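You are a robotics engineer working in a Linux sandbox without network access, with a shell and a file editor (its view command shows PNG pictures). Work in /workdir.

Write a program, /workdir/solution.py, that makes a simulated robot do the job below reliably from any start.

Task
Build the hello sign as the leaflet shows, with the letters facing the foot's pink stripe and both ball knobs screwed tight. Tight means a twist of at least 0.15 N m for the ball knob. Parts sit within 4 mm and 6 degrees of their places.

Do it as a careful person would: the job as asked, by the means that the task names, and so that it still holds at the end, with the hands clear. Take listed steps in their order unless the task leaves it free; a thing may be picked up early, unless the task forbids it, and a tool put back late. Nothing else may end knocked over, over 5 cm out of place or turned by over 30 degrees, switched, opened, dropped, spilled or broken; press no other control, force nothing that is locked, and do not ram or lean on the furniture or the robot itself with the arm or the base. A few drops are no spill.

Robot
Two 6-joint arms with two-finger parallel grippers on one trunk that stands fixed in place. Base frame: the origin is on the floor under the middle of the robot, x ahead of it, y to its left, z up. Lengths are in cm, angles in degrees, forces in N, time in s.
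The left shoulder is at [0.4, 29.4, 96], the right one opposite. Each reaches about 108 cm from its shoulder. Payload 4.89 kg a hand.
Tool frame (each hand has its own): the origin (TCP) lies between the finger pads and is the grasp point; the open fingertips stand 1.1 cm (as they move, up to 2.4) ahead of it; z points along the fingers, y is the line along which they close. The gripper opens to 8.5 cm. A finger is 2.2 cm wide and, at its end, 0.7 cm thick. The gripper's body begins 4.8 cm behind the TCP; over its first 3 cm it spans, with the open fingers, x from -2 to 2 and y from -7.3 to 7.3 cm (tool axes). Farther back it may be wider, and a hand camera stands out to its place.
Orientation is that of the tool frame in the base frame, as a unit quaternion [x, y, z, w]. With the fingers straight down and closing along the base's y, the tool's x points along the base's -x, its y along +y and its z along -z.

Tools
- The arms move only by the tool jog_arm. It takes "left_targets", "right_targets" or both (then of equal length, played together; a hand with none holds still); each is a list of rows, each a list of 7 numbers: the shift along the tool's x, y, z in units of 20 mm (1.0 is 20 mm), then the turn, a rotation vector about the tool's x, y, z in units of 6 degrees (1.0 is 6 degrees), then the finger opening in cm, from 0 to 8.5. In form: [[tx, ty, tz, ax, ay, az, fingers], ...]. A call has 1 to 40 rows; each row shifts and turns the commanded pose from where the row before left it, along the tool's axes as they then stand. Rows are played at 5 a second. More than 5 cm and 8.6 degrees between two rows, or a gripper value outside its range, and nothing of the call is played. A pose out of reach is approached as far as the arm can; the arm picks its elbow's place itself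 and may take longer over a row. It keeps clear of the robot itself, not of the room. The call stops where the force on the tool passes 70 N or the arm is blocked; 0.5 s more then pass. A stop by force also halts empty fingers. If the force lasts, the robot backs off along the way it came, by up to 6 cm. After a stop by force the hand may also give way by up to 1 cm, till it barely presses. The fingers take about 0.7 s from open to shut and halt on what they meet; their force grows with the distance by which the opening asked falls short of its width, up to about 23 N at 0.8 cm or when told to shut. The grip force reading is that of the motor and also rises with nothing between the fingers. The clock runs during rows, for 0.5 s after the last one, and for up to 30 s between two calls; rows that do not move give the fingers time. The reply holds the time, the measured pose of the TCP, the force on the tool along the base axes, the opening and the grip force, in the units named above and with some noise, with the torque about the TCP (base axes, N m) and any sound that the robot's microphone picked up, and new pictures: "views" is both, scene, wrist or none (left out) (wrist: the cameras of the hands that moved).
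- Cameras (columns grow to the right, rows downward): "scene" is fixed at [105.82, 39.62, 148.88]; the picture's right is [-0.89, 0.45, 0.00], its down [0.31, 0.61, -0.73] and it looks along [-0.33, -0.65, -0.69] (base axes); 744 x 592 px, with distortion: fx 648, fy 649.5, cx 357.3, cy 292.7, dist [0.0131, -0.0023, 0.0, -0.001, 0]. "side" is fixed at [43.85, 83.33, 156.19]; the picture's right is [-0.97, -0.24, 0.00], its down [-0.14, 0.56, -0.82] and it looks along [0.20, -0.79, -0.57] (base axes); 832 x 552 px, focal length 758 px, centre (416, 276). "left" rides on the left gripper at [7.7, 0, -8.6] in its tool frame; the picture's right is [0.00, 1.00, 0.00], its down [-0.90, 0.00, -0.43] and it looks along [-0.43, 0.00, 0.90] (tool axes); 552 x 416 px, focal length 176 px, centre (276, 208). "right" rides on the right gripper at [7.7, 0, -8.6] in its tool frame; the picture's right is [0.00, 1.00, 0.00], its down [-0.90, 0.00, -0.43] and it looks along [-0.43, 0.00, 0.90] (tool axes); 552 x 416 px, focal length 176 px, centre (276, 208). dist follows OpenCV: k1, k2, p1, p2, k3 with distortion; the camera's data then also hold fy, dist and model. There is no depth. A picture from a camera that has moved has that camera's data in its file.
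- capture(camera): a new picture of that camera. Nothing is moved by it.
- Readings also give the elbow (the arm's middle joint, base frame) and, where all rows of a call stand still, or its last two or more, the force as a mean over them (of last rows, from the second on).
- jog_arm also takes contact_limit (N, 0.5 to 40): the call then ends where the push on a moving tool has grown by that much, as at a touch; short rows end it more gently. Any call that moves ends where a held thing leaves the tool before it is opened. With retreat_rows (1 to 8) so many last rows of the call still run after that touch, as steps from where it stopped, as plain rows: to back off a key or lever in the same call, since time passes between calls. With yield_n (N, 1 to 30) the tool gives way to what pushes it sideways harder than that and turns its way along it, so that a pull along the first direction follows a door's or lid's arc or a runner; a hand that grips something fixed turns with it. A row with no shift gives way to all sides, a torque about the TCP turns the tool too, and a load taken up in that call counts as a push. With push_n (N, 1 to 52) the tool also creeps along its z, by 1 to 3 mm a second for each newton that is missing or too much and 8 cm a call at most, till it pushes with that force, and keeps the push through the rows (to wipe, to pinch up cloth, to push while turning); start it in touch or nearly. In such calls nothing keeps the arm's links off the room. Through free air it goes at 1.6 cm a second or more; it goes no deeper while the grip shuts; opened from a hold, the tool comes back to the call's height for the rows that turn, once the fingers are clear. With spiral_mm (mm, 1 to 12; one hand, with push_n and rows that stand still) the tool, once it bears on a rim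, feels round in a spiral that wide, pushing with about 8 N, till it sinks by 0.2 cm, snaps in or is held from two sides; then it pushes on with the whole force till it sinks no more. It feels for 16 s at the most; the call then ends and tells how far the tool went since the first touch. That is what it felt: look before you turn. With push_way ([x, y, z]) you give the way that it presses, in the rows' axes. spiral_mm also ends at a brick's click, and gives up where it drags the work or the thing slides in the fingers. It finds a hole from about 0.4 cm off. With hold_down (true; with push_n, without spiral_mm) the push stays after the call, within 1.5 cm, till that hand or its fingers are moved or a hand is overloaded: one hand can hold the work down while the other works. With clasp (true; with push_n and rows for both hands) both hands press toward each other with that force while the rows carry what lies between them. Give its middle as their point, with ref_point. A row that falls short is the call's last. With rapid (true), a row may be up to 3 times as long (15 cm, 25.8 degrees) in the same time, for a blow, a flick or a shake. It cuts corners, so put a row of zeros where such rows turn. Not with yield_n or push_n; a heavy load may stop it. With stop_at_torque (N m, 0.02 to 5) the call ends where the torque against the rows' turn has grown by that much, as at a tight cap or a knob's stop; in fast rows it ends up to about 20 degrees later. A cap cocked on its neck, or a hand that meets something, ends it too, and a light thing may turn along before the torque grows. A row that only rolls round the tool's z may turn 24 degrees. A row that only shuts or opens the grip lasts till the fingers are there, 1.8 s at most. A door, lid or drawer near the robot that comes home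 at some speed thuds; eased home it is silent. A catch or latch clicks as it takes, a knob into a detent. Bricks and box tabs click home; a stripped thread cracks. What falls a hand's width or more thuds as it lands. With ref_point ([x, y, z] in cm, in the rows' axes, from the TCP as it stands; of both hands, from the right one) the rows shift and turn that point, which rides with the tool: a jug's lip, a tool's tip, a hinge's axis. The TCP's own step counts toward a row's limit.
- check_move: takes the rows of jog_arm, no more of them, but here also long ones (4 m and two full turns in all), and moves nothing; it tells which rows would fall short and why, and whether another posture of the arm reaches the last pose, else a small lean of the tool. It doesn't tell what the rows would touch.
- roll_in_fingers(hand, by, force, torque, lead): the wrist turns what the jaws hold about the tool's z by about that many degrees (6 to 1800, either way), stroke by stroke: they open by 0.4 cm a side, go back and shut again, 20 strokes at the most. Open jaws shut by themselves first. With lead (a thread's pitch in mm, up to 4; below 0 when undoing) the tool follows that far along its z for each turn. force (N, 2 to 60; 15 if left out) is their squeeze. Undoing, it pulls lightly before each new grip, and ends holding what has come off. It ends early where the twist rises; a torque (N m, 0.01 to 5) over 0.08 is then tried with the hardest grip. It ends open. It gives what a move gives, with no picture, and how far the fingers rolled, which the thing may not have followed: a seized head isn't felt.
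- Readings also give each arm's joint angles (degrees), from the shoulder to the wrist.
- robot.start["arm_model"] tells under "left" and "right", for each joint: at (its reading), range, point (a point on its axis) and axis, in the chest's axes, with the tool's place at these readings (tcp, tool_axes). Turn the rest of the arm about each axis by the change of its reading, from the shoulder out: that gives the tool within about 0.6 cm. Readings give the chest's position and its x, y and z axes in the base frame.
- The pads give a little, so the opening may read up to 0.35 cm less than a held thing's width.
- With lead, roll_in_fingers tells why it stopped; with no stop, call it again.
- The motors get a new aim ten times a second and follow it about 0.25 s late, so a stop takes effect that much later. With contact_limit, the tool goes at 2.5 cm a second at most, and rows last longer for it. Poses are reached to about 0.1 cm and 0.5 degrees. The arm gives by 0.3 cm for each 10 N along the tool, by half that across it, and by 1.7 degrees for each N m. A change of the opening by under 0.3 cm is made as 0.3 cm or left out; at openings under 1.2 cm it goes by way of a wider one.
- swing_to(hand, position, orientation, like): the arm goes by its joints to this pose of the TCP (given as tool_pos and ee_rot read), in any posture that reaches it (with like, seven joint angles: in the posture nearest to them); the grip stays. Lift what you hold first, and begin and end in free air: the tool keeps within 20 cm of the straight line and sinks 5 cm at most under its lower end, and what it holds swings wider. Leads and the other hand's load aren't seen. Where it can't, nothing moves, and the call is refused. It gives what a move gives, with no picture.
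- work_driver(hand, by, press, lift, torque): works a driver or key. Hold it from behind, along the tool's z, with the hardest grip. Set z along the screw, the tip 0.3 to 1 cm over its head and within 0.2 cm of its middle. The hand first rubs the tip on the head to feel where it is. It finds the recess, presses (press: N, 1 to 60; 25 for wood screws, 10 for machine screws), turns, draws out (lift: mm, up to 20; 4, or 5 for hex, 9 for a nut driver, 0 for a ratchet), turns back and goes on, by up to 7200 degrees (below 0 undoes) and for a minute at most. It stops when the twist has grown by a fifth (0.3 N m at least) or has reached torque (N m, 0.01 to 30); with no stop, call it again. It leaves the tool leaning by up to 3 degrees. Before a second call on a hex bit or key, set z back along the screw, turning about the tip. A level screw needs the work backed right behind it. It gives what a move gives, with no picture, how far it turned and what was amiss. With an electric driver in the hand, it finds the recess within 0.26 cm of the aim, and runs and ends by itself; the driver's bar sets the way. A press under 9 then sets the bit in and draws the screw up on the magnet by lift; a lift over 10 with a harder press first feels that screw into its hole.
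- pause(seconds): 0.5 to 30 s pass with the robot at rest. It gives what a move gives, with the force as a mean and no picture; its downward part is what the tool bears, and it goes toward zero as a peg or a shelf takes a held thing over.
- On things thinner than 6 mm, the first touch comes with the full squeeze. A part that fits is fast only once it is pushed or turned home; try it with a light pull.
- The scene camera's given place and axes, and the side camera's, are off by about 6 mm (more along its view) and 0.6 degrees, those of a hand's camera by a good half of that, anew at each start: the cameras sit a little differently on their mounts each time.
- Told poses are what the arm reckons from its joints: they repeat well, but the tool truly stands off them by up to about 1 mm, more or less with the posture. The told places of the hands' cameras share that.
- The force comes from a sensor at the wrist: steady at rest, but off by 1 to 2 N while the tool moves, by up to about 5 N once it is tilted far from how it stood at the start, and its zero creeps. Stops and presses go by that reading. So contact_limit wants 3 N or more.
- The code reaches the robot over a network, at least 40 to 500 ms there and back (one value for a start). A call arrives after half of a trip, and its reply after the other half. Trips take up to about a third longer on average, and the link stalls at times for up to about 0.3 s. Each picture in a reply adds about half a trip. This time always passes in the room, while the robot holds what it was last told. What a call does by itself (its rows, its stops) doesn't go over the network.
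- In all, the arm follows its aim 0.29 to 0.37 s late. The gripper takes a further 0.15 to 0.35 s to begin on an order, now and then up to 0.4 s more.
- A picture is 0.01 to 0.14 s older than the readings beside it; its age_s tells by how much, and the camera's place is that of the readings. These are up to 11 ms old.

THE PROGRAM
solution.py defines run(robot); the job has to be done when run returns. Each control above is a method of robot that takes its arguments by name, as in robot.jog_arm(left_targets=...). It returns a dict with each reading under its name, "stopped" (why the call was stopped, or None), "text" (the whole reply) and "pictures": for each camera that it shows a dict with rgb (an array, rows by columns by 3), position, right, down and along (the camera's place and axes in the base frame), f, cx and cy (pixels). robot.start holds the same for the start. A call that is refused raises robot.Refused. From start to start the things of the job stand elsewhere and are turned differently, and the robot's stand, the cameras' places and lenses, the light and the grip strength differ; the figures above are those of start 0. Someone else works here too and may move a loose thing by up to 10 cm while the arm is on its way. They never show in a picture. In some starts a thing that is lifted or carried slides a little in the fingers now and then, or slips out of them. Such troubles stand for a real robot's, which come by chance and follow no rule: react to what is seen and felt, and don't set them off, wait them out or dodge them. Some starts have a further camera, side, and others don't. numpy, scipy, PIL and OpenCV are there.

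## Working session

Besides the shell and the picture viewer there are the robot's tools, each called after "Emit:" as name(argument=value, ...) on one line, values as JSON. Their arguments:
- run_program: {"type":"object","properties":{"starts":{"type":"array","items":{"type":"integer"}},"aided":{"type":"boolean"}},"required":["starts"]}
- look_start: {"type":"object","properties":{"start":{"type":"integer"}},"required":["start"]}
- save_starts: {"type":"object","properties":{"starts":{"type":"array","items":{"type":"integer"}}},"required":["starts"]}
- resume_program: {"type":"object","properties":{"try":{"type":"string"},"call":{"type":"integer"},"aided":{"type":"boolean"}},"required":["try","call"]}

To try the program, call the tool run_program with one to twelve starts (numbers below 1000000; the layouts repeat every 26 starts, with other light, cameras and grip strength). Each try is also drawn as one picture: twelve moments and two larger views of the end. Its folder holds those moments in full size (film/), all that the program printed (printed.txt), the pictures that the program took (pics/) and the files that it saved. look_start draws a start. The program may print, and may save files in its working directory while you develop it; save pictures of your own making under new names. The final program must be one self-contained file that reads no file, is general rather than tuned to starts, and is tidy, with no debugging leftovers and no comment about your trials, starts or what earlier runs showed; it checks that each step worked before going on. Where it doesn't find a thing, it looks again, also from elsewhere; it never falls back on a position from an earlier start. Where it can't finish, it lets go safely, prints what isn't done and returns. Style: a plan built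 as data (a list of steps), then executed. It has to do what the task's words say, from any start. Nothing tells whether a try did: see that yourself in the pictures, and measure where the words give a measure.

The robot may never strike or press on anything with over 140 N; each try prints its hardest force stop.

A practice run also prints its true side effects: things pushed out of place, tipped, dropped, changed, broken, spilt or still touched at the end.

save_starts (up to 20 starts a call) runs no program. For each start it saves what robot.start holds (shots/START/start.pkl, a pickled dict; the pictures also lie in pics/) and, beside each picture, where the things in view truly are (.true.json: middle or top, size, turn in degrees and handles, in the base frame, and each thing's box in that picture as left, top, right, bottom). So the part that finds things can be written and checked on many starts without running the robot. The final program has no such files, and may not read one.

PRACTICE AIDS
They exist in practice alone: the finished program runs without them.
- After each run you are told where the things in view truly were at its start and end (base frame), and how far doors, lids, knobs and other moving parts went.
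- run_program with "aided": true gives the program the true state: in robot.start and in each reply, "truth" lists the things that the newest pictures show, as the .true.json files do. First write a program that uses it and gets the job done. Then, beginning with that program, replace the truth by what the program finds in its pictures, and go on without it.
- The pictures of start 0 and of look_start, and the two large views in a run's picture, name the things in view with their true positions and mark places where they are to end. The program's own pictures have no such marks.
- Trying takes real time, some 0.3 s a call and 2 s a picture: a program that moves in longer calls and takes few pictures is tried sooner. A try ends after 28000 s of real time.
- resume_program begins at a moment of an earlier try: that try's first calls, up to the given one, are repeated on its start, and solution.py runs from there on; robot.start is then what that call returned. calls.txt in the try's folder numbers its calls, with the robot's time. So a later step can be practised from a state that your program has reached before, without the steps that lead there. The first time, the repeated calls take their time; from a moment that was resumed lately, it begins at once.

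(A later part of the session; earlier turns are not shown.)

```bash
cd /workdir && cat dev/i_build.py
```

```text
# ---------------------------------------------------------------- the plan

POST_TOP = 23.1     # above the table


@dataclass(eq=False)
class Step:
    """An action of the builder. A part to be built in comes down by `depth` to its `seat` in the foot's frame."""
    title: str
    action: str
    kind: Kind = None
    seat: np.ndarray = None
    depth: float = 0.0


def make_plan():
    """The leaflet's steps, with what has to be done before and after them. The foot's stripe is on its -y side."""
    ends = [("left", -1), ("right", 1)]
    tiles = zip((TILE_O, TILE_L, TILE_L, TILE_E, TILE_H), 5.9 + 3.8 * np.arange(5))
    tulips = zip((YELLOW_TULIP, RED_TULIP, PURPLE_TULIP), STEM_HOLES)
    return [
        Step("find the parts", "survey"),
        Step("have the foot within reach", "set_foot"),
        Step("lay out the parts that the sign would cut off", "lay_out"),
        *[Step(f"plug in the {name} post", "build_in", POST, shift(4 * end, 0, 0.6) @ turn(Z, 90 + 90 * end), 3.4)
          for name, end in ends],
        *[Step(f"slide in the {kind.name}", "build_in", kind, shift(z=z), POST_TOP + 1.9 - z) for kind, z in tiles],
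        Step("put on the top rail", "build_in", RAIL, shift(z=23.7), 2.2),
        *[Step(f"screw on the {name} knob", "build_in", KNOB, shift(4.35 * end, 0, 26.2), 1.0) for name, end in ends],
        Step("plug in the heart", "build_in", HEART, shift(z=23.2), 1.1),
        *[Step(f"plug in the {kind.name}", "build_in", kind, shift(*hole, 0.6), 3.4) for kind, hole in tulips],
        Step("draw the hand back", "withdraw")]


# ---------------------------------------------------------------- building

HOPS = np.array([   # along the hand camera's line of sight, across it, and the turn
    (0, 0, 0), (0.2, 0, 0), (-0.2, 0, 0), (0, 0, 2.2), (0, 0, -2.2), *(0.2 * turn(Z, [60, 240, 120, 300])[:, :3, 0]),
    (0, 0, 4.4), (0, 0, -4.4), *(0.4 * turn(Z, np.arange(12) * 150)[:, :3, 0])])
STEM_HOPS = np.array(sorted(grid(0.2 * np.arange(-4, 5), (0, 0.17, -0.17)).reshape(-1, 3),
                            key=lambda hop: np.hypot((hop[0] - 0.05) / 3, hop[1])))
FEELING = {         # the hops; how many are made after each look, and the push that ends one (N)
    POST: (HOPS, [(1, 3), (3, 8), (5, 8), (19, 6)]),
    KNOB: (HOPS[HOPS[:, 2] == 0], [(5, 3), (19, 4)]),
    **dict.fromkeys((*TILES, RAIL, HEART), (HOPS, [(5, 3), (19, 4)])),
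    **dict.fromkeys(TULIPS, (STEM_HOPS, [(5, 3), (10, 3), (19, 4)]))}
IN_HAND = (0.25, 0.04, 0.25, 0.4, 3.0, 0.4)     # how far a held part may be off, in the tool's axes
STEM_IN_HAND = (0.25, 0.04, 0.25, 1.5, 3.0, 1.5)
IN_SOCKET = (0.02, 0.02, 0.002, 0.7, 0.7, 1.0)
SLIGHTLY = (0.3, 0.3, 0.002, 0.02, 0.02, 4.0)
SEATED = (0.2, 0.2, 0.4, 1.0, 1.0, 2.0)
GUIDED = 1.4        # what is in this deep slides home by itself
TIGHT = 0.22        # N m


@dataclass
class Errand:
    """A part that is to go to one of its `goals`.

    With `then`, the obstacles of a later time, it is only put aside for now, away from the things of `keep_off`.
    """
    part: Thing
    goals: callable
    then: Boxes = None
    keep_off: tuple = ()


class Builder:
    """Carries out a plan with one arm; the other one waits out of the way."""

    def __init__(self, robot, plan):
        arms = [Arm(robot, side) for side in ("left", "right")]
        self.bench = Bench(find_table(first_views(robot, arms)))
        near_end = self.bench.place(20, 28)
        self.arm, self.other_arm = sorted(arms, key=lambda arm: np.linalg.norm(arm.linkage.base - near_end))
        self.mover = Mover(self.arm, self.bench)
        self.planner, self.eyes = self.mover.planner, Eyes(self.mover)
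        self.todo = list(plan)
        self.part_for = {}                      # by step
        self.handling = None                    # the part last reached for, its stance then, and the grasp
        self.mishaps = collections.Counter()    # by part and grasp
        self.doubts = collections.Counter()     # by part: how often it looked wrong in the fingers

    @property
    def foot(self):
        return self.bench.of(FOOT)[0]

    @property
    def steps(self):
        """The steps still to come in which a part is built in."""
        return [step for step in self.todo if step.kind]

    def step_of(self, part):
        return next(step for step in self.steps if self.part_for[step] is part)

    def goals(self, step, foot=None):
        """The stances in which a step's part may be let go. A tile slides down the rest of its grooves by itself."""
        foot = self.foot.pose if foot is None else foot
        return [Stance(foot @ shift(z=height) @ step.seat, step.depth - height + 1, 0.15 * height, self.foot,
                       2 if step.kind is KNOB else 65) for height in np.arange(0, max(step.depth - 3.8, 0.5))]

    def future(self, step, foot=None):
        """The obstacles as they will be at a step, leaving out the parts that are loose now."""
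        foot = self.foot.pose if foot is None else foot
        built = [s.kind.boxes.at(foot @ s.seat) for s in self.steps[:self.steps.index(step)]]
        return Boxes.joined([self.bench.obstacles(self.foot, *self.bench.loose()), FOOT.boxes.at(foot), *built])

    # ---- getting ready

    def survey(self, _):
        self.bench.idle_arm = self.arm.boxes
        Mover(self.other_arm, self.bench).park()
        self.bench.idle_arm = self.other_arm.boxes
        self.eyes.survey()
        self.eyes.catch_up()
        for kind in (POST, KNOB):   # of two like steps, the one farther from the arm comes first
            first = next(n for n, step in enumerate(self.todo) if step.kind is kind)
            self.todo[first:first + 2] = sorted(self.todo[first:first + 2], key=lambda step: -np.linalg.norm(
                (self.foot.pose @ step.seat)[:3, 3] - self.arm.linkage.base))
        self.share_out()

    def share_out(self):
        """Gives each step its part; of two like parts, the one that is easier to have for it."""
        for kind in PARTS:
            steps, parts = [step for step in self.steps if step.kind is kind], self.bench.of(kind)
            if len(parts) > 1:
                parts = min(itertools.permutations(parts), key=lambda order: sum(map(self.effort, order, steps)))
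            self.part_for.update(zip(steps, parts))

    def effort(self, part, step):
        """The cost of building a part in from where it is, as the sign will be at a step."""
        moves = self.planner.moves(part.kind, self.bench.stance(part), self.goals(step), lambda: self.stopovers(part),
                                   self.future(step))
        return moves[0].cost if moves else 1000

    def within_reach(self, step, foot):
        prices = self.planner.prices(step.kind, self.goals(step, foot), self.future(step, foot).grown(0.1))[0]
        return np.isfinite(prices).any()

    def set_foot(self, _):
        """Leaves the foot where it is if the hand gets at all its seats there, else moves it as little as will do."""
        foot = self.foot
        hardest = sorted(self.steps, key=lambda step: self.within_reach(step, foot.pose))
        if self.within_reach(hardest[0], foot.pose):
            return
        changes = [(x, y, angle) for x in range(-4, 5) for y in range(-4, 5) for angle in (0, -10, 10, -20, 20)
                   if 0 < np.hypot(x, y) <= 4]
        poses = np.array([shift(x, y) @ foot.pose @ turn(Z, angle) for x, y, angle in changes])
        frames = poses[:, None] @ FOOT.boxes.frames
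        rooms = [clearance(frames, FOOT.boxes.halves, self.bench.blinds(foot, *without), 1) > 0.5
                 for without in ([], self.bench.loose())]
        costs = np.linalg.norm(np.array(changes) * (1, 1, 0.1), axis=1) + 3 * ~rooms[0]
        for frame in poses[rooms[1]][np.argsort(costs[rooms[1]])]:
            outward = 0.7 * unit((frame[:3, 3] - self.arm.linkage.base) * (1, 1, 0))
            if all(self.within_reach(step, pose(outward) @ frame) for step in hardest):
                return self.move_foot(frame)

    def move_foot(self, frame):
        for part in self.bench.loose():
            if Thing(FOOT, frame).room(part.boxes) < 0.5:
                self.put_aside(part, [self.foot])
        self.put(self.foot, self.bring(self.foot, lambda: [Stance(frame)]))
        self.eyes.examine(self.foot)
        self.share_out()

    def lay_out(self, _):
        for step in self.steps:
            with contextlib.suppress(Blocked):
                for _ in range(3):
                    if self.effort(self.part_for[step], step) < 1000:
                        break
                    self.put_aside(self.part_for[step])

    # ---- moving parts

    def stopovers(self, part, keep_off=(), without=()):
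        """Where a part can wait: on the table, a post in a socket or in the holder, a tulip in the block."""
        others = Boxes.joined([self.bench.blinds(part, *without), *(thing.boxes.grown(5) for thing in keep_off)])
        (block,), (holder,), holes, beds = self.bench.of(BLOCK), self.bench.of(HOLDER), [], []
        if part.kind is POST:
            holes = [Stance(self.foot.pose @ step.seat @ half, 4.4, 1.0, self.foot)
                     for step in self.steps if step.kind is POST for half in HALF_TURN]
            beds = [Stance(holder.pose @ half @ shift(z=1) @ rest, 2.3, 1.0)
                    for half in HALF_TURN for rest in LYING_POST]
        if part.kind in TULIPS:
            holes = [Stance(block.pose @ shift(x, 0, 0.6), 3.6, 1.0, block) for x in BLOCK_HOLES]
        return [*self.bench.stopovers(part.kind, others, self.arm.linkage.base),
                *(hole for hole in holes if others.distances(hole.pose[:3, 3] + 10 * Z).min() > 1),
                *(bed for bed in beds if Thing(POST, shift(z=1) @ bed.pose).room(others) > 0.8)]

    def moves(self, errand, *without):
        """The next moves of an errand, the best first; as they would be without some other parts."""
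        part = errand.part
        moves = self.planner.moves(
            part.kind, self.bench.stance(part), errand.goals(), lambda: self.stopovers(part, errand.keep_off, without),
            self.bench.obstacles(part, *without), errand.then)
        return sorted(moves, key=lambda move: move.cost + 2 * self.mishaps[part, move.grasp])

    def put_aside(self, part, keep_off=()):
        """Sets a part down on a free place, from which it can be taken when its step comes."""
        step = self.step_of(part)
        later = [self.part_for[s] for s in self.steps[self.steps.index(step) + 1:]]
        then = Boxes.joined([self.future(step), *(thing.boxes for thing in later if thing not in keep_off)])
        self.put(part, self.pick_up(Errand(part, lambda: self.goals(step), then, keep_off)))

    def bring(self, part, goals):
        """Brings a part above one of its goals, setting it down and taking it anew where one grasp will not do."""
        for _ in range(6):
            move = self.pick_up(Errand(part, goals))
            if move.last:
                return move
            self.put(part, move)
        raise Trouble(f"the {part.kind.name} does not come to lie so that it can be built in")

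    def pick_up(self, errand):
        """Takes a part and carries it above the place where it is to go next."""
        part, cleared = errand.part, []
        for _ in range(10):
            self.eyes.catch_up()
            move = next((move for move in self.moves(errand)[:8] if self.reach_for(part, move)), None)
            if move:
                planned, believed = inverse(part.pose) @ move.source, part.pose
                if self.check_bench(part) and apart(part.pose, believed)[0] < 0.7:
                    self.carry(part, move, part.pose @ planned)
                    return move
            elif not (self.drag(errand, True) or self.clear_way(errand, cleared, self.moves)
                      or self.drag(errand, False) or self.clear_way(errand, cleared, self.drags)
                      or self.drag(errand, False, *self.bench.beneath(part))):
                raise Blocked(f"the hand cannot get at the {part.kind.name}")
        raise Trouble(f"the {part.kind.name} cannot be taken")

    def reach_for(self, part, move):
        grasps = part.kind.grasps
        opening = grasps.widths[move.grasp] + PLAY + move.wider
        return self.mover.approach(move.source @ grasps.tools[move.grasp], opening)

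    def check_bench(self, part):
        """A last look before a grasp corrects the part's pose. Tells whether things are still where they were."""
        views = self.eyes.glance()
        if self.eyes.refit(part, views, SLIGHTLY, least=0.3 if self.bench.stance(part).host else 0.6) is False:
            self.eyes.doubt(part, views)
        return all(thing.sure or thing.kind is LEAFLET for thing in self.bench.things)

    def carry(self, part, move, source):
        stance = self.bench.stance(part)
        self.eyes.views, self.eyes.alarms[part], self.handling = [], 0, (part, stance, move.grasp)
        self.mover.take(part, move, source, anyhow=any(other is part for other, _ in +self.mishaps))
        self.mover.lift(stance.rise)
        if not self.mover.convey(shift(z=move.stance.rise) @ move.target):
            raise Trouble(f"there is no free way for the {part.kind.name}")

    def clear_way(self, errand, cleared, options):
        """Puts aside one of the parts that leave an errand no options, if there are any."""
        part = errand.part
        others = sorted((thing for thing in self.bench.loose() if thing not in (part, *errand.keep_off, *cleared)),
                        key=lambda thing: -thing.room(part.boxes, 100))
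        if len(errand.keep_off) > 4 or not options(errand, *others):
            return False
        blockers = others
        for thing in others:
            fewer = [blocker for blocker in blockers if blocker is not thing]
            blockers = fewer if options(errand, *fewer) else blockers
        wanted = Thing(part.kind, options(errand, *blockers)[0].target)
        for blocker in reversed(blockers):
            with contextlib.suppress(Blocked):
                self.put_aside(blocker, [*errand.keep_off, part, wanted])
                cleared.append(blocker)
                return True
        return False

    def drags(self, errand, *without):
        """The best drags for an errand's part; as they would be without some other parts."""
        part = errand.part
        if part.kind not in PARTS or self.bench.stance(part).host:
            return []
        drags = self.planner.drags(part.kind, part.pose, self.bench.free_shifts(part, *without),
                                   self.bench.obstacles(part, *without), self.bench.place(*WORK_MIDDLE))
        return list(itertools.islice(drags, 4))

    def drag(self, errand, all_the_way, *over):
        """Slides a part to where it is easier to take, maybe over things; `all_the_way`, to where it can be taken."""
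        part, frame = errand.part, errand.part.pose
        for drag in self.drags(errand, *over):
            part.pose = drag.target
            enough = not all_the_way or self.moves(errand)
            part.pose = frame
            if enough and self.mover.approach(drag.tool, 0):
                self.eyes.views, part.pose, part.sure = [], drag.target, False
                self.mover.drag(drag.tool, drag.stroke)
                return True
        return False

    def put(self, part, move):
        """Lets the held part down, onto the table or into its host, and lets go of it."""
        host, depth = move.stance.host, move.stance.rise - 1
        if host is None:
            if part.kind is POST and move.target[2, 2] > 0.9:
                self.sight_held(part)
            steady = part.kind not in (KNOB, HEART, *TULIPS)
            part.sure = self.mover.set_down(move.target) and steady and not part.guessed
        else:
            target = inverse(host.pose) @ move.target
            self.enter(part, host, shift(z=depth) @ target, min(0.55 * depth, 0.8))
            if part.kind is KNOB:
                return self.screw(part, host.pose @ target)
            if self.mover.lower(shift(z=-0.1) @ host.pose @ target, 0.5, 5) > np.clip(depth - GUIDED, 0.4, 2):
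                raise Trouble(f"the {part.kind.name} does not go home")
            part.pose = host.pose @ target
            self.mover.release()
        self.handling = None

    # ---- building parts in

    def build_in(self, step):
        """Brings a step's part into its seat, unless it is in that already, and sees that it sits there."""
        part = self.part_for[step]
        if part.kind is KNOB and self.sits(part, step, 1.2):
            self.screw_anew(part, step)
        elif not self.sits(part, step):
            self.put(part, self.bring(part, lambda: self.goals(step)))
        if not self.sits(part, step):
            raise Trouble(f"the {part.kind.name} is not seen in its place")
        part.seated = True

    def sits(self, part, step, within=0.6):
        """Whether a part that was let go in its seat, or right above that, is seen in it."""
        seat = self.foot.pose @ step.seat
        if np.linalg.norm((seat - part.pose)[:2, 3]) > 1 or differ(part.kind, part.pose, seat):
            return False
        part.pose = seat = min(seat @ part.kind.alike, key=lambda like: apart(like, part.pose)[1])
        part.sure = self.eyes.confirm(part, SEATED) and np.less(apart(part.pose, seat), (within, 8)).all()
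        return part.sure

    def post_tops(self):
        """The foot's frame, shifted and turned as the tops of the posts have it."""
        tops = np.array([(inverse(self.foot.pose) @ post.pose @ (0, 0, 22.5, 1))[:2] for post in self.bench.of(POST)])
        left, right = tops[tops[:, 0].argsort()]
        return self.foot.pose @ shift(*tops.mean(0)) @ turn(Z, heading(right - left))

    def sight_held(self, part):
        """Sees how the part sits in the fingers. Gives the views taken."""
        views = [self.eyes.capture(), self.eyes.capture("scene")]
        self.eyes.views, tool = [], self.arm.tool
        part.pose = tool @ self.mover.hold
        spread = STEM_IN_HAND if part.kind in TULIPS else IN_HAND
        held_right = self.eyes.refit(part, views, spread, tool, (10, 6, 4, 2.5, 2))
        self.mover.hold = inverse(tool) @ part.pose
        if held_right is False and self.doubts[part] < 2:
            self.doubts[part] += 1
            raise Trouble(f"the {part.kind.name} does not sit in the fingers as it should")
        return views

    def sight(self, part, host, on_posts):
        """Sees how the part sits in the fingers, and how that stands which is to take it."""
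        views = self.sight_held(part)
        if self.eyes.refit(host, views, SLIGHTLY) is False:
            host.sure = False
            raise Trouble(f"the {host.kind.name} is not where it was")
        for post in self.bench.of(POST) if on_posts else ():
            self.eyes.refit(post, views, IN_SOCKET, post.pose @ shift(z=1.7))

    def enter(self, part, host, mouth, probe):
        """Brings the part `probe` deep into the mouth of its seat: by sight, and where that is not enough by feel."""
        on_posts = mouth[2, 3] > POST_TOP
        hops, rounds = FEELING[part.kind]
        for count, push in rounds:
            self.sight(part, host, on_posts)
            found = self.mover.feel_in((self.post_tops() if on_posts else host.pose) @ mouth, probe, hops, count, push)
            if found is not None:
                self.mover.hold = self.mover.hold @ inverse(found) @ host.pose @ mouth
                return
        host.sure = False
        raise Trouble(f"the {part.kind.name} does not find its way in")

    def screw(self, knob, seat):
        """Turns a knob that has caught its stud till it is tight, with the hand kept over its seat."""
        knob.pose, self.handling = seat, None
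        try:
            for _ in range(6):
                stopped = self.arm.call("roll_in_fingers", hand=self.arm.side, by=720, force=15, lead=1.0, torque=TIGHT)
                self.mover.check_hold()
                if "torque asked for" in stopped:
                    return
                self.arm.opening = self.arm.gap
                self.arm.line(shift(*(seat - self.arm.tool)[:2, 3]) @ self.arm.tool)
            raise Trouble("the knob does not come tight")
        finally:
            self.mover.release()

    def screw_anew(self, knob, step):
        """Takes hold of a knob that is on its stud, and screws it tight."""
        (seat,) = self.goals(step)
        (costs,), (poses,), _ = self.planner.prices(KNOB, [seat], self.bench.obstacles(knob))
        move = Move(costs.min(), costs.argmin(), poses[costs.argmin()], 0.0, seat, seat.pose, True)
        if not (np.isfinite(move.cost) and self.reach_for(knob, move)):
            raise Trouble("the hand cannot get at the knob")
        self.mover.take(knob, move, move.source)
        self.screw(knob, seat.pose)

    def withdraw(self, _=None):
        self.mover.park()

    # ---- when things go wrong

    def do(self, step, attempts=6):
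        """Does a step; after trouble it frees the hand and tries again."""
        for attempt in range(1, attempts + 1):
            try:
                self.free_hand()
                return getattr(self, step.action)(step)
            except Exception as trouble:
                print(f"Trouble while trying to {step.title}: {trouble}.")
                if attempt == attempts:
                    raise

    def free_hand(self):
        """Draws back from a part that was being handled; if that is still held, sets it down on a free place."""
        if self.handling is None:
            return
        (part, origin, grasp), mover = self.handling, self.mover
        self.mishaps[part, grasp] += 1
        self.eyes.views, part.sure = [], False
        if mover.part:
            part.pose = self.arm.tool @ mover.hold
        if not mover.holding:
            mover.part = self.handling = None
            self.arm.grip(max(self.arm.opening, self.arm.gap + PLAY / 2))
            self.arm.line(self.arm.tool @ shift(z=-RUN_IN), contact_limit=15)
            return
        mover.lift(self.bench.stance(part).rise)
        obstacles, here = self.bench.obstacles(part), part.pose[:2, 3]
        held = Grasps(inverse(mover.hold)[None], part.kind.grasps.widths[[grasp]], np.zeros(1))
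        stances = [stance for stance in self.stopovers(part)
                   if np.linalg.norm(stance.pose[:2, 3] - here) > (1.5 if stance.host else 6)]
        moves = []
        if stances:
            costs, poses, _ = self.planner.prices(part.kind, stances, obstacles, grasps=held)
            moves = [Move(cost + 5 * bool(stance.host), grasp, None, 0, stance, target, False)
                     for cost, stance, target in zip(costs[:, 0], stances, poses[:, 0]) if np.isfinite(cost)]
        back = Move(0, grasp, None, 0, origin, origin.pose, False)
        for move in [*sorted(moves, key=lambda move: move.cost)[:4], back]:
            if mover.convey(shift(z=move.stance.rise) @ move.target):
                self.put(part, move)
                part.sure = False
                return
        raise Trouble(f"there is no place for the {part.kind.name}")

    def give_up(self):
        """Sets down what is held and draws the hand back."""
        for action in (self.free_hand, self.mover.let_go, self.withdraw):
                action()


def run(robot):
    builder = Builder(robot, make_plan())
    try:
        while builder.todo:
            builder.do(builder.todo[0])
            builder.todo.pop(0)
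    except Exception:
        builder.give_up()
        print("Not done:", "; ".join(step.title for step in builder.todo))
```

```bash
cd /workdir && cat dev/h_eyes.py && sed -n 95,237p dev/g_bench.py
```

```text
# ---------------------------------------------------------------- looking

SURVEY = [(18, 42), (12, 22), (28, 22), (30, 44), (28, 64), (10, 64), (8, 42), (10, 12), (20, 36)]
NEAR, FAR = 16.0, 30.0      # distances of the hand's camera


def camera_for(name):
    return Camera((0.6, 0.6, 1.0, 0.6, 0.6, 0.6) if name == "scene" else (0.4, 0.4, 0.5, 0.4, 0.4, 0.4))


def first_views(robot, arms):
    boxes = Boxes.joined(arm.boxes for arm in arms)
    return [View(robot.start["pictures"][name], camera_for(name), boxes) for name in ("scene", "left", "right")]


class Eyes:
    """Keeps the bench up to date through the scene camera and the working hand's camera."""

    def __init__(self, mover):
        self.mover, self.arm, self.bench, self.planner = mover, mover.arm, mover.bench, mover.planner
        self.cameras = {name: camera_for(name) for name in (self.arm.side, "scene")}
        self.views = []     # the views since anything was last moved
        self.alarms = collections.Counter()     # by thing: how often it was doubted since it last moved
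        self.random = np.random.default_rng(2)

    def capture(self, name=None):
        name = name or self.arm.side
        picture = self.arm.robot.capture(camera=name)["pictures"][name]
        view = View(picture, self.cameras[name], Boxes.joined([self.arm.boxes, self.bench.idle_arm]))
        view.balance(carry(self.bench.table.pose, grid(np.arange(2.0, 38), np.arange(4.0, 82))), self.bench.blinds())
        self.views.append(view)
        return view

    def viewpoints(self, mark, distance, blinds, face, count=2000):
        """Postures that show a place; first those from a new side, and those that show a face or else its back."""
        draw, outward = self.random.uniform, unit((mark - self.arm.linkage.base) * (1, 1, 0))
        cameras = (turn(np.cross(outward, Z), draw(-10, 45, count)) @ turn(outward, draw(-25, 25, count))
                   @ turn(Z, draw(0, 360, count)) @ turn(X, 180) @ CAMERA_IN_TOOL)
        rays = unit(np.stack([draw(-0.6, 0.6, count), draw(-0.55, 0.05, count), np.ones(count)], 1))
        sights, ranges = -np.einsum("nij,nj->ni", cameras[:, :3, :3], rays), distance * draw(0.95, 1.6, count)
        cameras[:, :3, 3] = mark + ranges[:, None] * sights
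        joints, reached = self.arm.linkage.solve(cameras @ inverse(CAMERA_IN_TOOL))
        fine = reached & (sights[:, 2] > 0.45) & ~blinds.hide(mark, cameras[:, :3, 3])
        novelty = np.ones(count)
        for frame in (view.frame for view in self.views):
            if np.linalg.norm(frame[:3, 3] - mark) < 1.7 * distance:
                changes = np.hstack([sights - unit(frame[:3, 3] - mark), 0.3 * (cameras[:, :3, 0] - frame[:3, 0])])
                novelty = np.minimum(novelty, np.linalg.norm(changes, axis=1))
        worth = (novelty - 1.2 * ranges / distance - 1.5 * (sights[:, 2] - 0.72) ** 2
                 - 0.2 * self.planner.strain(joints)
                 - np.linalg.norm((joints - self.arm.joints) * JOINT_SWEEP, axis=1) / 400
                 + np.maximum(1.6 * sights @ face, -1.2 * sights @ face))
        joints = joints[fine][np.argsort(-worth[fine])]
        if not len(joints):
            return joints
        return joints[self.planner.slack(joints, self.arm.gap, self.bench.obstacles(), enough=2.5) > 2.4]

    def look(self, mark, distance, thing=None, face=(0, 0, 0)):
        """Takes a picture of a place from a new side."""
        blinds = self.bench.blinds(thing).grown(-0.3)
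        if self.arm.gap < 2.5 and not self.mover.part and self.planner.slack(self.arm.joints[None], 4, blinds)[0] > 0.5:
            self.arm.grip(4)
        for farther in (1, 1.6):
            if any(self.mover.go(joints) for joints in self.viewpoints(mark, farther * distance, blinds, face)[:4]):
                break
        return self.capture()

    def look_at(self, thing, distance):
        mark = carry(thing.pose, [thing.kind.telltale])[0]
        return self.look(mark, distance, thing, thing.pose[:3, :3] @ thing.kind.face)

    def scan(self):
        """Looks over the whole table; anew if that ends elsewhere than it first seemed to."""
        table = self.bench.table
        for _ in range(3):
            self.views, believed = [], table.pose
            for number, place in enumerate(SURVEY):
                self.look(self.bench.place(*place), FAR)
                if number % 4 == 0:
                    self.capture("scene")
            table.pose = to_table_end(believed, np.arange(-40, 8, 0.5), self.views)
            if apart(believed, table.pose)[0] < 6:
                return

    def survey(self):
        """Finds every thing on the table, and works out how far the cameras are off."""
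        bench = self.bench
        bench.things, bench.unknown = [], UNSURVEYED
        self.scan()
        bench.things.append(find_leaflet(self.views, bench.table.pose))
        overviews = [view for view in self.views if view.camera is self.cameras["scene"]]
        self.views = [view for view in self.views if view not in overviews]
        self.calibrate((8, 6, 4, 3))
        self.add(Thing(FOOT))
        self.calibrate((8, 6, 4, 3, 2))
        self.views += overviews
        self.calibrate((5, 4, 3, 2, 2), overviews)
        self.search(bench.things[-1])
        for kind in (*TULIPS, BLOCK, HOLDER, HEART, *TILES, TILE_L, POST, POST, RAIL, KNOB, KNOB):
            thing = Thing(kind)
            if kind is BLOCK:
                red, purple = (bench.of(tulip)[0].pose[:3, 3] for tulip in (RED_TULIP, PURPLE_TULIP))
                thing.pose = pose((red + purple) / 2 - 0.6 * Z) @ turn(Z, heading(red - purple))
            self.add(thing)
        self.calibrate((5, 4, 3, 2, 2), overviews)
        bench.unknown = NOTHING

    def add(self, thing):
        self.search(thing)
        self.bench.things.append(thing)

    def calibrate(self, reaches, far_off=()):
        """Corrects the cameras and all that has been found; first, roughly, the camera of the views `far_off`."""
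        things = [self.bench.table, *self.bench.things]
        if far_off:
            align(far_off, things, self.bench.blinds)
        fit(things, self.views, self.bench.blinds, ON_TABLE, reaches, cameras=list(self.cameras.values()))

    def spot(self, thing):
        """Looks for a thing in the views at hand, and tells whether it is in them."""
        hints = [] if thing.pose is None else [thing.pose]
        found, lead = find(thing.kind, self.views, self.bench.table.pose, self.bench.blinds(thing), hints,
                           upright=thing.kind in TILES and not thing.handled)
        if found:
            self.bench.relocate(thing, found.pose)
            thing.sure = lead > PLAIN
        return bool(found)

    def search(self, thing):
        """Looks at further places of the table till a thing is found."""
        for place in SURVEY:
            if len(self.views) > 1 and self.spot(thing):
                return
            self.look(self.bench.place(*place), FAR)
            self.capture("scene")
        raise Trouble(f"the {thing.kind.name} is nowhere to be seen")

    def examine(self, thing):
        """Looks at a thing from near, and from further sides, till it is plain where and how it lies."""
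        for _ in range(6 if thing.kind is POST else 4):
            self.look_at(thing, NEAR)
            if len(self.views) < 2:
                self.capture("scene")
            believed = thing.middle
            self.search(thing)
            moved = np.linalg.norm(thing.middle - believed)
            self.alarms[thing] *= moved < 1
            if thing.sure and moved < 4:
                break
        thing.sure, thing.guessed = True, not thing.sure

    def doubt(self, thing, views):
        """Has a thing examined anew, unless that has twice been for nothing."""
        self.alarms[thing] += 1
        if self.alarms[thing] <= 2:
            thing.sure, self.views = False, list(views)

    def refit(self, thing, views, spread, axes=None, reaches=(6, 4, 2.5, 2), least=0.3):
        """Corrects a thing's pose by a little, or by more where that fits clearly better.

        Tells whether the views bear it out, or None if they hardly show it.
        """
        blinds, moved, far = self.bench.blinds(thing), Thing(thing.kind, thing.pose), Thing(thing.kind, thing.pose)
        fit([moved], views, lambda _: blinds, spread, reaches, axes)
        fit([far], views, lambda _: blinds, 3 * np.array(spread), (2 * reaches[0], 1.4 * reaches[0], *reaches), axes)
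        (expected, share), far_share = likeness(moved, views, blinds), likeness(far, views, blinds)[1]
        if expected > 40 and far_share > share + 0.12 and merit(far, views, blinds) > merit(moved, views, blinds) + 6.5:
            moved, share = far, far_share
        if expected < 12:
            return None
        best, twin = ways(moved, views, blinds)[0]
        turned = differ(thing.kind, twin.pose, moved.pose) and best > merit(moved, views, blinds) + PLAIN
        if share > least or turned:
            self.bench.relocate(thing, twin.pose if turned else moved.pose)
        return bool(share > least and not turned)

    def glance(self):
        """Takes a picture with each camera, and doubts every thing that they should show but do not."""
        views = [self.capture(), self.capture("scene")]
        for thing in self.bench.things:
            if thing.kind is not LEAFLET and thing is not self.mover.part and not thing.seated:
                expected, share = likeness(thing, views, self.bench.blinds(thing))
                if expected > 15 and share < 0.12:
                    self.doubt(thing, views)
        return views

    def catch_up(self):
        """Examines every thing that is in doubt."""
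        for thing in self.bench.things:
            if not thing.sure and thing.kind is not LEAFLET:
                self.examine(thing)

    def confirm(self, part, spread):
        """Tells whether a part is about where it is believed to be, looking from further sides if need be."""
        self.views, believed = [], part.pose
        for distance, least in ((NEAR, 0.65), (NEAR, 0.55), (FAR, 0.3)):
            part.pose = believed
            self.look_at(part, distance)
            if self.refit(part, self.views, spread, least=least):
                return True
        return False
    def __init__(self, arm, bench):
        self.arm, self.bench, self.planner = arm, bench, Planner(arm.linkage)
        self.part = self.hold = self.width = None   # what the fingers hold, its pose in the tool's frame, its width

    def go(self, joints):
        """Goes to a posture if there is a free way. A part is carried above the table only."""
        load = allowed = None
        if self.part:
            load, to_table = self.part.kind.boxes.at(self.hold), inverse(self.bench.table.pose)
            edge = min((to_table @ self.arm.linkage.tool([self.arm.joints, joints]))[:, 0, 3].min() - 1, 7)
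            allowed = lambda tools: (to_table @ tools)[:, 0, 3] > edge
        way = self.planner.path(self.arm.joints, joints, self.arm.gap, self.bench.obstacles(self.part), load, allowed)
        if way is not None:
            self.arm.follow(way)
        return way is not None

    def travel(self, tool):
        joints, reached = self.arm.linkage.solve(tool)
        return reached and self.go(joints)

    def approach(self, tool, opening):
        """Goes to where the straight way in to a pose begins, if there is a free way."""
        self.arm.grip(opening)
        return self.travel(tool @ shift(z=-RUN_IN))

    def park(self):
        """Folds the arm back, as far from the middle of the work as the room lets it."""
        postures = np.array([(swing, -40, 120, 80, 90, self.arm.joints[5]) for swing in range(-30, 61, 10)], float)
        room = self.planner.slack(postures, self.arm.gap, self.bench.obstacles(), enough=5)
        away = np.linalg.norm(self.arm.linkage.tool(postures)[:, :3, 3] - self.bench.place(*WORK_MIDDLE), axis=1)
        return any(self.go(postures[n]) for n in np.argsort(-10 * room - np.minimum(away, 70))[:3])

    def take(self, part, move, source, anyhow=False):
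        """Goes straight in with open fingers and shuts them on a part. `anyhow` keeps hold of one that sits askew."""
        grasps = part.kind.grasps
        tool, width = source @ grasps.tools[move.grasp], grasps.widths[move.grasp]
        if self.arm.line(tool, contact_limit=8):
            raise Trouble(f"the fingers met something on the way to the {part.kind.name}")
        self.part, self.hold, self.width = part, inverse(tool) @ source, width
        part.pose, part.handled = source, True
        self.arm.grip(0, **({"yield_n": 10} if move.wider else {}))
        self.width, off = self.arm.gap, abs(self.arm.gap - width)
        if off > (0.7 if part.kind is KNOB and not move.last else 0.27):
            if not anyhow or off > 0.3 * width:
                self.width = max(width, self.arm.gap)
                self.release()
            raise Trouble(f"the {part.kind.name} is not in the fingers as it should be")

    @property
    def holding(self):
        return self.part is not None and self.arm.gap > self.width - max(0.3, 0.22 * self.width)

    def check_hold(self):
        if not self.holding:
            raise Trouble(f"the {self.part.kind.name} has left the fingers")

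    def tool_for(self, part_pose):
        return part_pose @ inverse(self.hold)

    def lift(self, height):
        self.arm.line(shift(z=height) @ self.arm.tool)

    def headroom(self, tool):
        """How far, up to SAG, the hand can rise straight from a pose with what it holds."""
        heights = np.linspace(0, SAG, 4)
        joints, reached = self.arm.linkage.solve(shift(z=heights) @ tool)
        load = self.part.kind.boxes.at(self.hold)
        room = self.planner.slack(joints, self.arm.gap, self.bench.obstacles(self.part), load)
        free = reached & (np.abs(joints - joints[0]).max(1) < 70) & (room > min(room[0], 0.5) - 0.05)
        return heights[np.logical_and.accumulate(free)].max(initial=0)

    def convey(self, part_pose):
        """Carries the held part to a pose and comes down on that by feel. Tells whether there was a free way."""
        goal = self.tool_for(part_pose)
        self.lift(self.headroom(self.arm.tool))
        if not self.travel(shift(z=self.headroom(goal)) @ goal):
            return False
        if self.lower(part_pose, 0.5, 3) > 0.3:
            self.lift(0.6)
        return True

    def lower(self, part_pose, stride, limit):
        """Brings the held part straight to a pose, or till it touches. Tells by how much it stays above that pose."""
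        goal = self.tool_for(part_pose)
        self.arm.line(goal, stride, contact_limit=limit)
        self.check_hold()
        return self.arm.tool[2, 3] - goal[2, 3]

    def feel_in(self, mouth, probe, hops, count, push):
        """Lets the held part down at places round a mouth, and from then on round any where it sinks deeper.

        Gives the pose at which it went in, or None.
        """
        sight = heading((mouth - self.arm.tool @ CAMERA_IN_TOOL)[:3, 3])
        centre, least, tried, raised = np.zeros(3), np.inf, [], []
        for _ in range(count):
            tried.append(next(hop for hop in centre + hops
                              if all(np.linalg.norm((hop - old) * (1, 1, 0.08)) > 0.1 for old in tried)))
            along, across, angle = tried[-1]
            aim = (pose(mouth[:3, 3]) @ turn(Z, sight) @ shift(along, across) @ turn(Z, angle - sight)
                   @ pose(axes=mouth[:3, :3]))
            above = self.tool_for(shift(z=0.6) @ aim)
            self.arm.jog([*raised, *between([self.arm.tool, *raised][-1], above, 2)])
            short = self.lower(shift(z=-probe) @ aim, 0.15, push)
            if short < 0.55 * probe:
                return aim
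            if short < least - 0.08:
                centre, least = tried[-1], short
            raised = [shift(z=probe - short + 0.6) @ self.arm.tool]
        self.arm.jog(raised)
        return None

    def set_down(self, part_pose):
        """Lets the held part down and go. Tells whether it came to rest at the height expected."""
        short = self.lower(shift(z=-0.2) @ part_pose, 0.3, 3.5)
        if short > 3.5:
            raise Trouble(f"something is in the way under the {self.part.kind.name}")
        self.part.pose = part_pose
        self.release()
        return short < 0.8

    def drag(self, tool, stroke):
        """Presses the shut fingers on a part and slides it over the table."""
        self.arm.line(shift(z=0.7) @ tool, contact_limit=8)
        if self.arm.line(shift(z=-0.7) @ tool, 0.15, contact_limit=3):
            start = self.arm.tool
            way = between(start, pose(stroke) @ start, int(np.linalg.norm(stroke) / 0.4) + 2)
            self.arm.jog([start] * 5 + list(way), push_n=7, push_way=(-start[2, :3]).tolist())
        self.lift(1)
        self.arm.line(self.arm.tool @ shift(z=-RUN_IN / 2))

    def let_go(self):
        """Lowers what is held till it rests on something, and opens the fingers."""
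        if self.holding:
            lowest = self.part.kind.boxes.at(self.arm.tool @ self.hold).corners()[:, 2].min()
            self.arm.line(shift(z=TABLE_TOP - 0.3 - lowest) @ self.arm.tool, 0.5, contact_limit=4)
            self.release()

    def release(self):
        """Opens the fingers and draws them back."""
        self.arm.grip(self.width + PLAY)
        self.part = None
        self.arm.line(self.arm.tool @ shift(z=-RUN_IN))
```

```bash
cd /workdir && cat dev/x_log.py && cat t103.py && cat mkr.py && ls runs | tail -30
```

```text
# ---------------------------------------------------------------- dev only
import pickle, time, traceback, types
np.set_printoptions(precision=2,suppress=True,linewidth=200)
NAMES={'foot':'sign foot','post':'grooved post','rail':'top rail','knob':'ball knob','heart':'heart topper','tulip block':'tulip block','tile holder':'tile holder'}
D=types.SimpleNamespace(truth=[],n=0,b=None,f=open('log.txt','w'),caps=open('caps.pkl','wb'),t=0)
def log(*a):print(*a,file=D.f,flush=True)
def who(k=3,n=5):return '<'.join(f.name for f in traceback.extract_stack()[-k:-k-n:-1] if not f.name.startswith(('<','w_')))
def terr(th):
    k=th.kind;n=NAMES.get(k.name,'letter tile' if 'letter' in k.name else 'wooden tulip' if 'tulip' in k.name else None)
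    c=[t for t in D.truth if t['name']==n]
    if not c or th.pose is None:return ''
    cs=k.boxes.corners();mid=carry(th.pose,[(cs.min(0)+cs.max(0))/2 if k is not KNOB else (0,0,-.275)])[0]
    t=min(c,key=lambda t:np.linalg.norm(t['centre']-mid));tilt=np.degrees(np.arccos(np.clip(th.pose[2,2],-1,1)))
    return f"err {mid-t['centre']} yaw {(heading(th.pose[:3,0])-t['yaw']+180)%360-180:.0f} tilt {tilt:.0f}/{t['tilt']}"
class Logged:
    def __init__(s,robot):s._r=robot;s.start=robot.start;s.Refused=robot.Refused
    def __getattr__(s,name):
        def w_call(**kw):
            r=getattr(s._r,name)(**kw);D.n+=1;D.t=r.get('t',D.t)
            h='left' if 'left_targets' in kw else 'right' if 'right_targets' in kw else D.b.arm.side
            if name=='capture':
                if 'truth' in r:D.truth=list({(t['name'],tuple(t['centre'])):t for t in (D.truth if D.last=='capture' else [])+r['truth']}.values())
                D.pic=r['pictures'][kw['camera']];log(' ',D.n,'capture',kw['camera'],who(3,4))
            else:log(' ',D.n,name,who(5),len(kw.get(h+'_targets',[])),{k:v for k,v in kw.items() if 'targets' not in k and k!='views'} or '',D.t,r.get(h+'_tool_pos'),r.get(h+'_contact_force'),r.get(h+'_finger_gap'),r.get('stopped') or '',*[l for l in r['text'].split('\n') if 'sound' in l or (name=='roll_in_fingers' and 'roll' in l)])
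            D.last=name;D.text=r['text']
            return r
        return w_call
def wrap(cls,name):
    def deco(f):
        old=getattr(cls,name);setattr(cls,name,lambda *a,**k:f(old,*a,**k))
    return deco
@wrap(Builder,'__init__')
def w_init(old,b,*a):D.b=b;D.last='';old(b,*a)
@wrap(Eyes,'capture')
def w_cap(old,e,name=None):
    v=old(e,name);m=e.mover
    pickle.dump(dict(n=D.n,cam=name or e.arm.side,pic=D.pic,boxes=(v.robot_boxes.frames,v.robot_boxes.halves),error=v.camera.error,hue=v.table_hue,table=e.bench.table.pose,
        things=[(t.kind.name,t.pose,t.seated) for t in e.bench.things],truth=D.truth,tool=e.arm.tool,gap=e.arm.gap,joints=e.arm.joints,held=m.part and (e.bench.things.index(m.part),m.hold),who=who(3,4)),D.caps);D.caps.flush()
    return v
_find=find
def find(kind,views,table,blinds,*a,**k):
    t,lead=_find(kind,views,table,blinds,*a,**k)
    log('FIND',D.n,kind.name,len(views),'lead %.0f'%lead,*(['like %.0f %.2f'%likeness(t,views,blinds),t.middle,terr(t)] if t else ['NONE']))
    return t,lead
@wrap(Eyes,'refit')
def w_refit(old,e,t,views,spread,*a,**k):
    p=t.pose;before=terr(t);r=old(e,t,views,spread,*a,**k)
    log('REFIT',D.n,who(3,2),t.kind.name,r,'like %.0f %.2f'%likeness(t,views,e.bench.blinds(t)),'moved %.2f %.1f'%apart(p,t.pose),'|',before,'->',terr(t));return r
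@wrap(Eyes,'glance')
def w_glance(old,e):
    r=old(e);u=[t.kind.name for t in e.bench.things if not t.sure and t.kind is not LEAFLET]
    if u:log('DOUBT',D.n,u)
    return r
@wrap(Eyes,'survey')
def w_survey(old,e):
    old(e);log('TABLE',e.bench.table.pose[:3,3],heading(e.bench.table.pose[:3,0]),[c.error*[1,1,1,57,57,57] for c in e.cameras.values()])
@wrap(Builder,'carry')
def w_carry(old,b,part,m,src):
    g=part.kind.grasps;sl=lambda P:round(np.degrees(np.arccos(min(1,-(P@g.tools[m.grasp])[2,2]))))
    log('CARRY',D.n,part.kind.name,'last' if m.last else 'host' if m.stance.host else 'table','cost %.1f'%m.cost,'g',m.grasp,g.widths[m.grasp],'slants',sl(m.source),sl(m.target),'wider',m.wider,'to',m.target[:3,3]);old(b,part,m,src)
@wrap(Builder,'do')
def w_do(old,b,step):
    log('STEP',D.n,step.title,'t',D.t,'cpu %.0f'%time.process_time());old(b,step)
    log('DONE',D.n,*[l for l in D.text.split('\n') if 'hardest' in l])
    pickle.dump(dict(table=b.bench.table.pose,things=[(t.kind.name,t.pose,t.sure,t.seated) for t in b.bench.things],errors={k:c.error for k,c in b.eyes.cameras.items()},idle=(b.bench.idle_arm.frames,b.bench.idle_arm.halves),
        todo=[(s.title,b.bench.things.index(b.part_for[s]) if s in b.part_for else None) for s in b.todo[1:]],side=b.arm.side),open(f'state{D.n}.pkl','wb'))
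_print=print
def print(*a,**k):
    _print(*a,**k)
    if 'file' not in k:log('PRINT',D.n,*a)
def final(r):
    r.capture(camera='scene');T=D.truth;f=[t for t in T if t['name']=='sign foot']
    if not f:return
    F=D.b.foot.pose;F=pose((*f[0]['centre'][:2],74))@turn(Z,heading(F[:3,0]));out=[]
    for s in make_plan():
        if s.kind:
            m=re.match(r'err \[(.*)\] yaw (\S+) tilt \S+/(\S+)',terr(Thing(s.kind,F@s.seat)))
            if not m:out.append(s.kind.name+' ?');continue
            e=np.linalg.norm([float(x) for x in m[1].split()]);y=0 if len(s.kind.alike)>2 else (int(m[2])+90)%180-90 if s.kind in(RAIL,HEART,TILE_O,TILE_H) else int(m[2])
            out.append('%s %.2f/%d/%s'%(s.kind.name.replace('letter ','').replace(' tulip',''),e,abs(y),m[3]))
    log('PRINT',D.n,'FINAL',', '.join(out))
import re
_run=run
def run(robot):
    pickle.dump(dict(robot.start),open('start.pkl','wb'))
    r=Logged(robot);_run(r);final(r);log('END',D.n,D.t,'cpu %.0f'%time.process_time())
exec(open('lib.py').read())
R=[]
for d in sorted(glob.glob('runs/04[2-7]_start*')+glob.glob('runs/051*')):
    try:C=caps(d)
    except Exception:continue
    for a,c in zip(C,C[1:]):
        if not a['held'] or a['cam']!='scene' or not a['who'].startswith('sight_held'):continue
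        k=a['things'][a['held'][0]][0]
        if not('letter' in k or k in('rail','knob')):continue
        T=things_of(c);F=[t for t in T if t.kind is FOOT][0].pose;tf=[t for t in a['truth'] if t['name']=='sign foot'];tp=[t for t in a['truth'] if 'post' in t['name']]
        if not tf or len(tp)<2:continue
        TF=pose((*tf[0]['centre'][:2],74))@pose(axes=F[:3,:3])
        for p in T:
            if p.kind is POST and p.seated:
                m=carry(p.pose,[(0,0,12.35)])[0];t=min(tp,key=lambda t:np.linalg.norm(t['centre']-m))
                b=carry(inverse(F),[m])[0];tr=carry(inverse(TF),[t['centre']])[0];s=np.sign(b[0]);top=carry(inverse(F)@p.pose,[(0,0,22.5)])[0]
                R.append((['letter','rail','knob'].index(k.split()[0]),s*b[0]-4,b[1],s*tr[0]-4,tr[1],s*top[0]-4,top[1],top[2]-23.1))
R=np.array(R);pickle.dump(R,open('v/posts.pkl','wb'))
for k in range(3):
    r=R[R[:,0]==k];print(k,len(r),'mean',r[:,1:].mean(0),'sd',r[:,1:].std(0),'corr %.2f %.2f'%(np.corrcoef(r[:,1],r[:,3])[0,1],np.corrcoef(r[:,2],r[:,4])[0,1]),'sd(err)',(r[:,1:3]-r[:,3:5]).std(0),'max true',abs(r[:,3:5]).max(0),'max top',abs(r[:,5:]).max(0))
import sys,glob,pickle,base64,os
run=glob.glob(f'/workdir/runs/{int(sys.argv[1]):03d}_start{sys.argv[2]}')[0];S=pickle.load(open(f'{run}/state{sys.argv[3]}.pkl','rb'))
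st=pickle.load(open(run+'/start.pkl','rb'));S['model']=st['arm_model']
open('dev/x_resume.py','w').write('''
import base64
S=pickle.loads(base64.b64decode(%r))
KINDS={k.name:k for k in (*PARTS,FOOT,BLOCK,HOLDER,LEAFLET)}
find_table=lambda v:Thing(TABLE,S['table'])
first_views=lambda *a:None
@wrap(Builder,'__init__')
def w_resume(old,b,robot,plan):
    robot.start=dict(robot.start,arm_model=S['model']);old(b,robot,plan);D.n=%s
    b.bench.things=[Thing(KINDS[k],P,s,handled=not s,seated=z) for k,P,s,z in S['things']];b.bench.unknown=NOTHING;b.bench.idle_arm=Boxes(*S['idle'])
    for k,e in S['errors'].items():b.eyes.cameras[k].error=e
    left=list(plan);b.todo=[]
    for title,i in S['todo'][::-1]:
        s=next(s for s in left[::-1] if s.title==title);left.remove(s);b.todo.insert(0,s)
        if i is not None:b.part_for[s]=b.bench.things[i]
'''%(base64.b64encode(pickle.dumps(S)),sys.argv[3]))
os.system('./mkd.sh x_log.py x_resume.py '+' '.join(sys.argv[4:]));print(os.path.basename(run))
047_start46
047_start49
047_start51
047_start78
048_start78
049_start1000
049_start1001
049_start1002
049_start1003
049_start1004
049_start1005
049_start1006
049_start1007
049_start1008
049_start1009
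049_start1010
049_start1011
050_start1012
050_start1013
050_start1014
050_start1015
050_start1016
050_start1017
050_start1018
050_start1019
050_start1020
050_start1021
050_start1022
050_start1023
051_start1020
```

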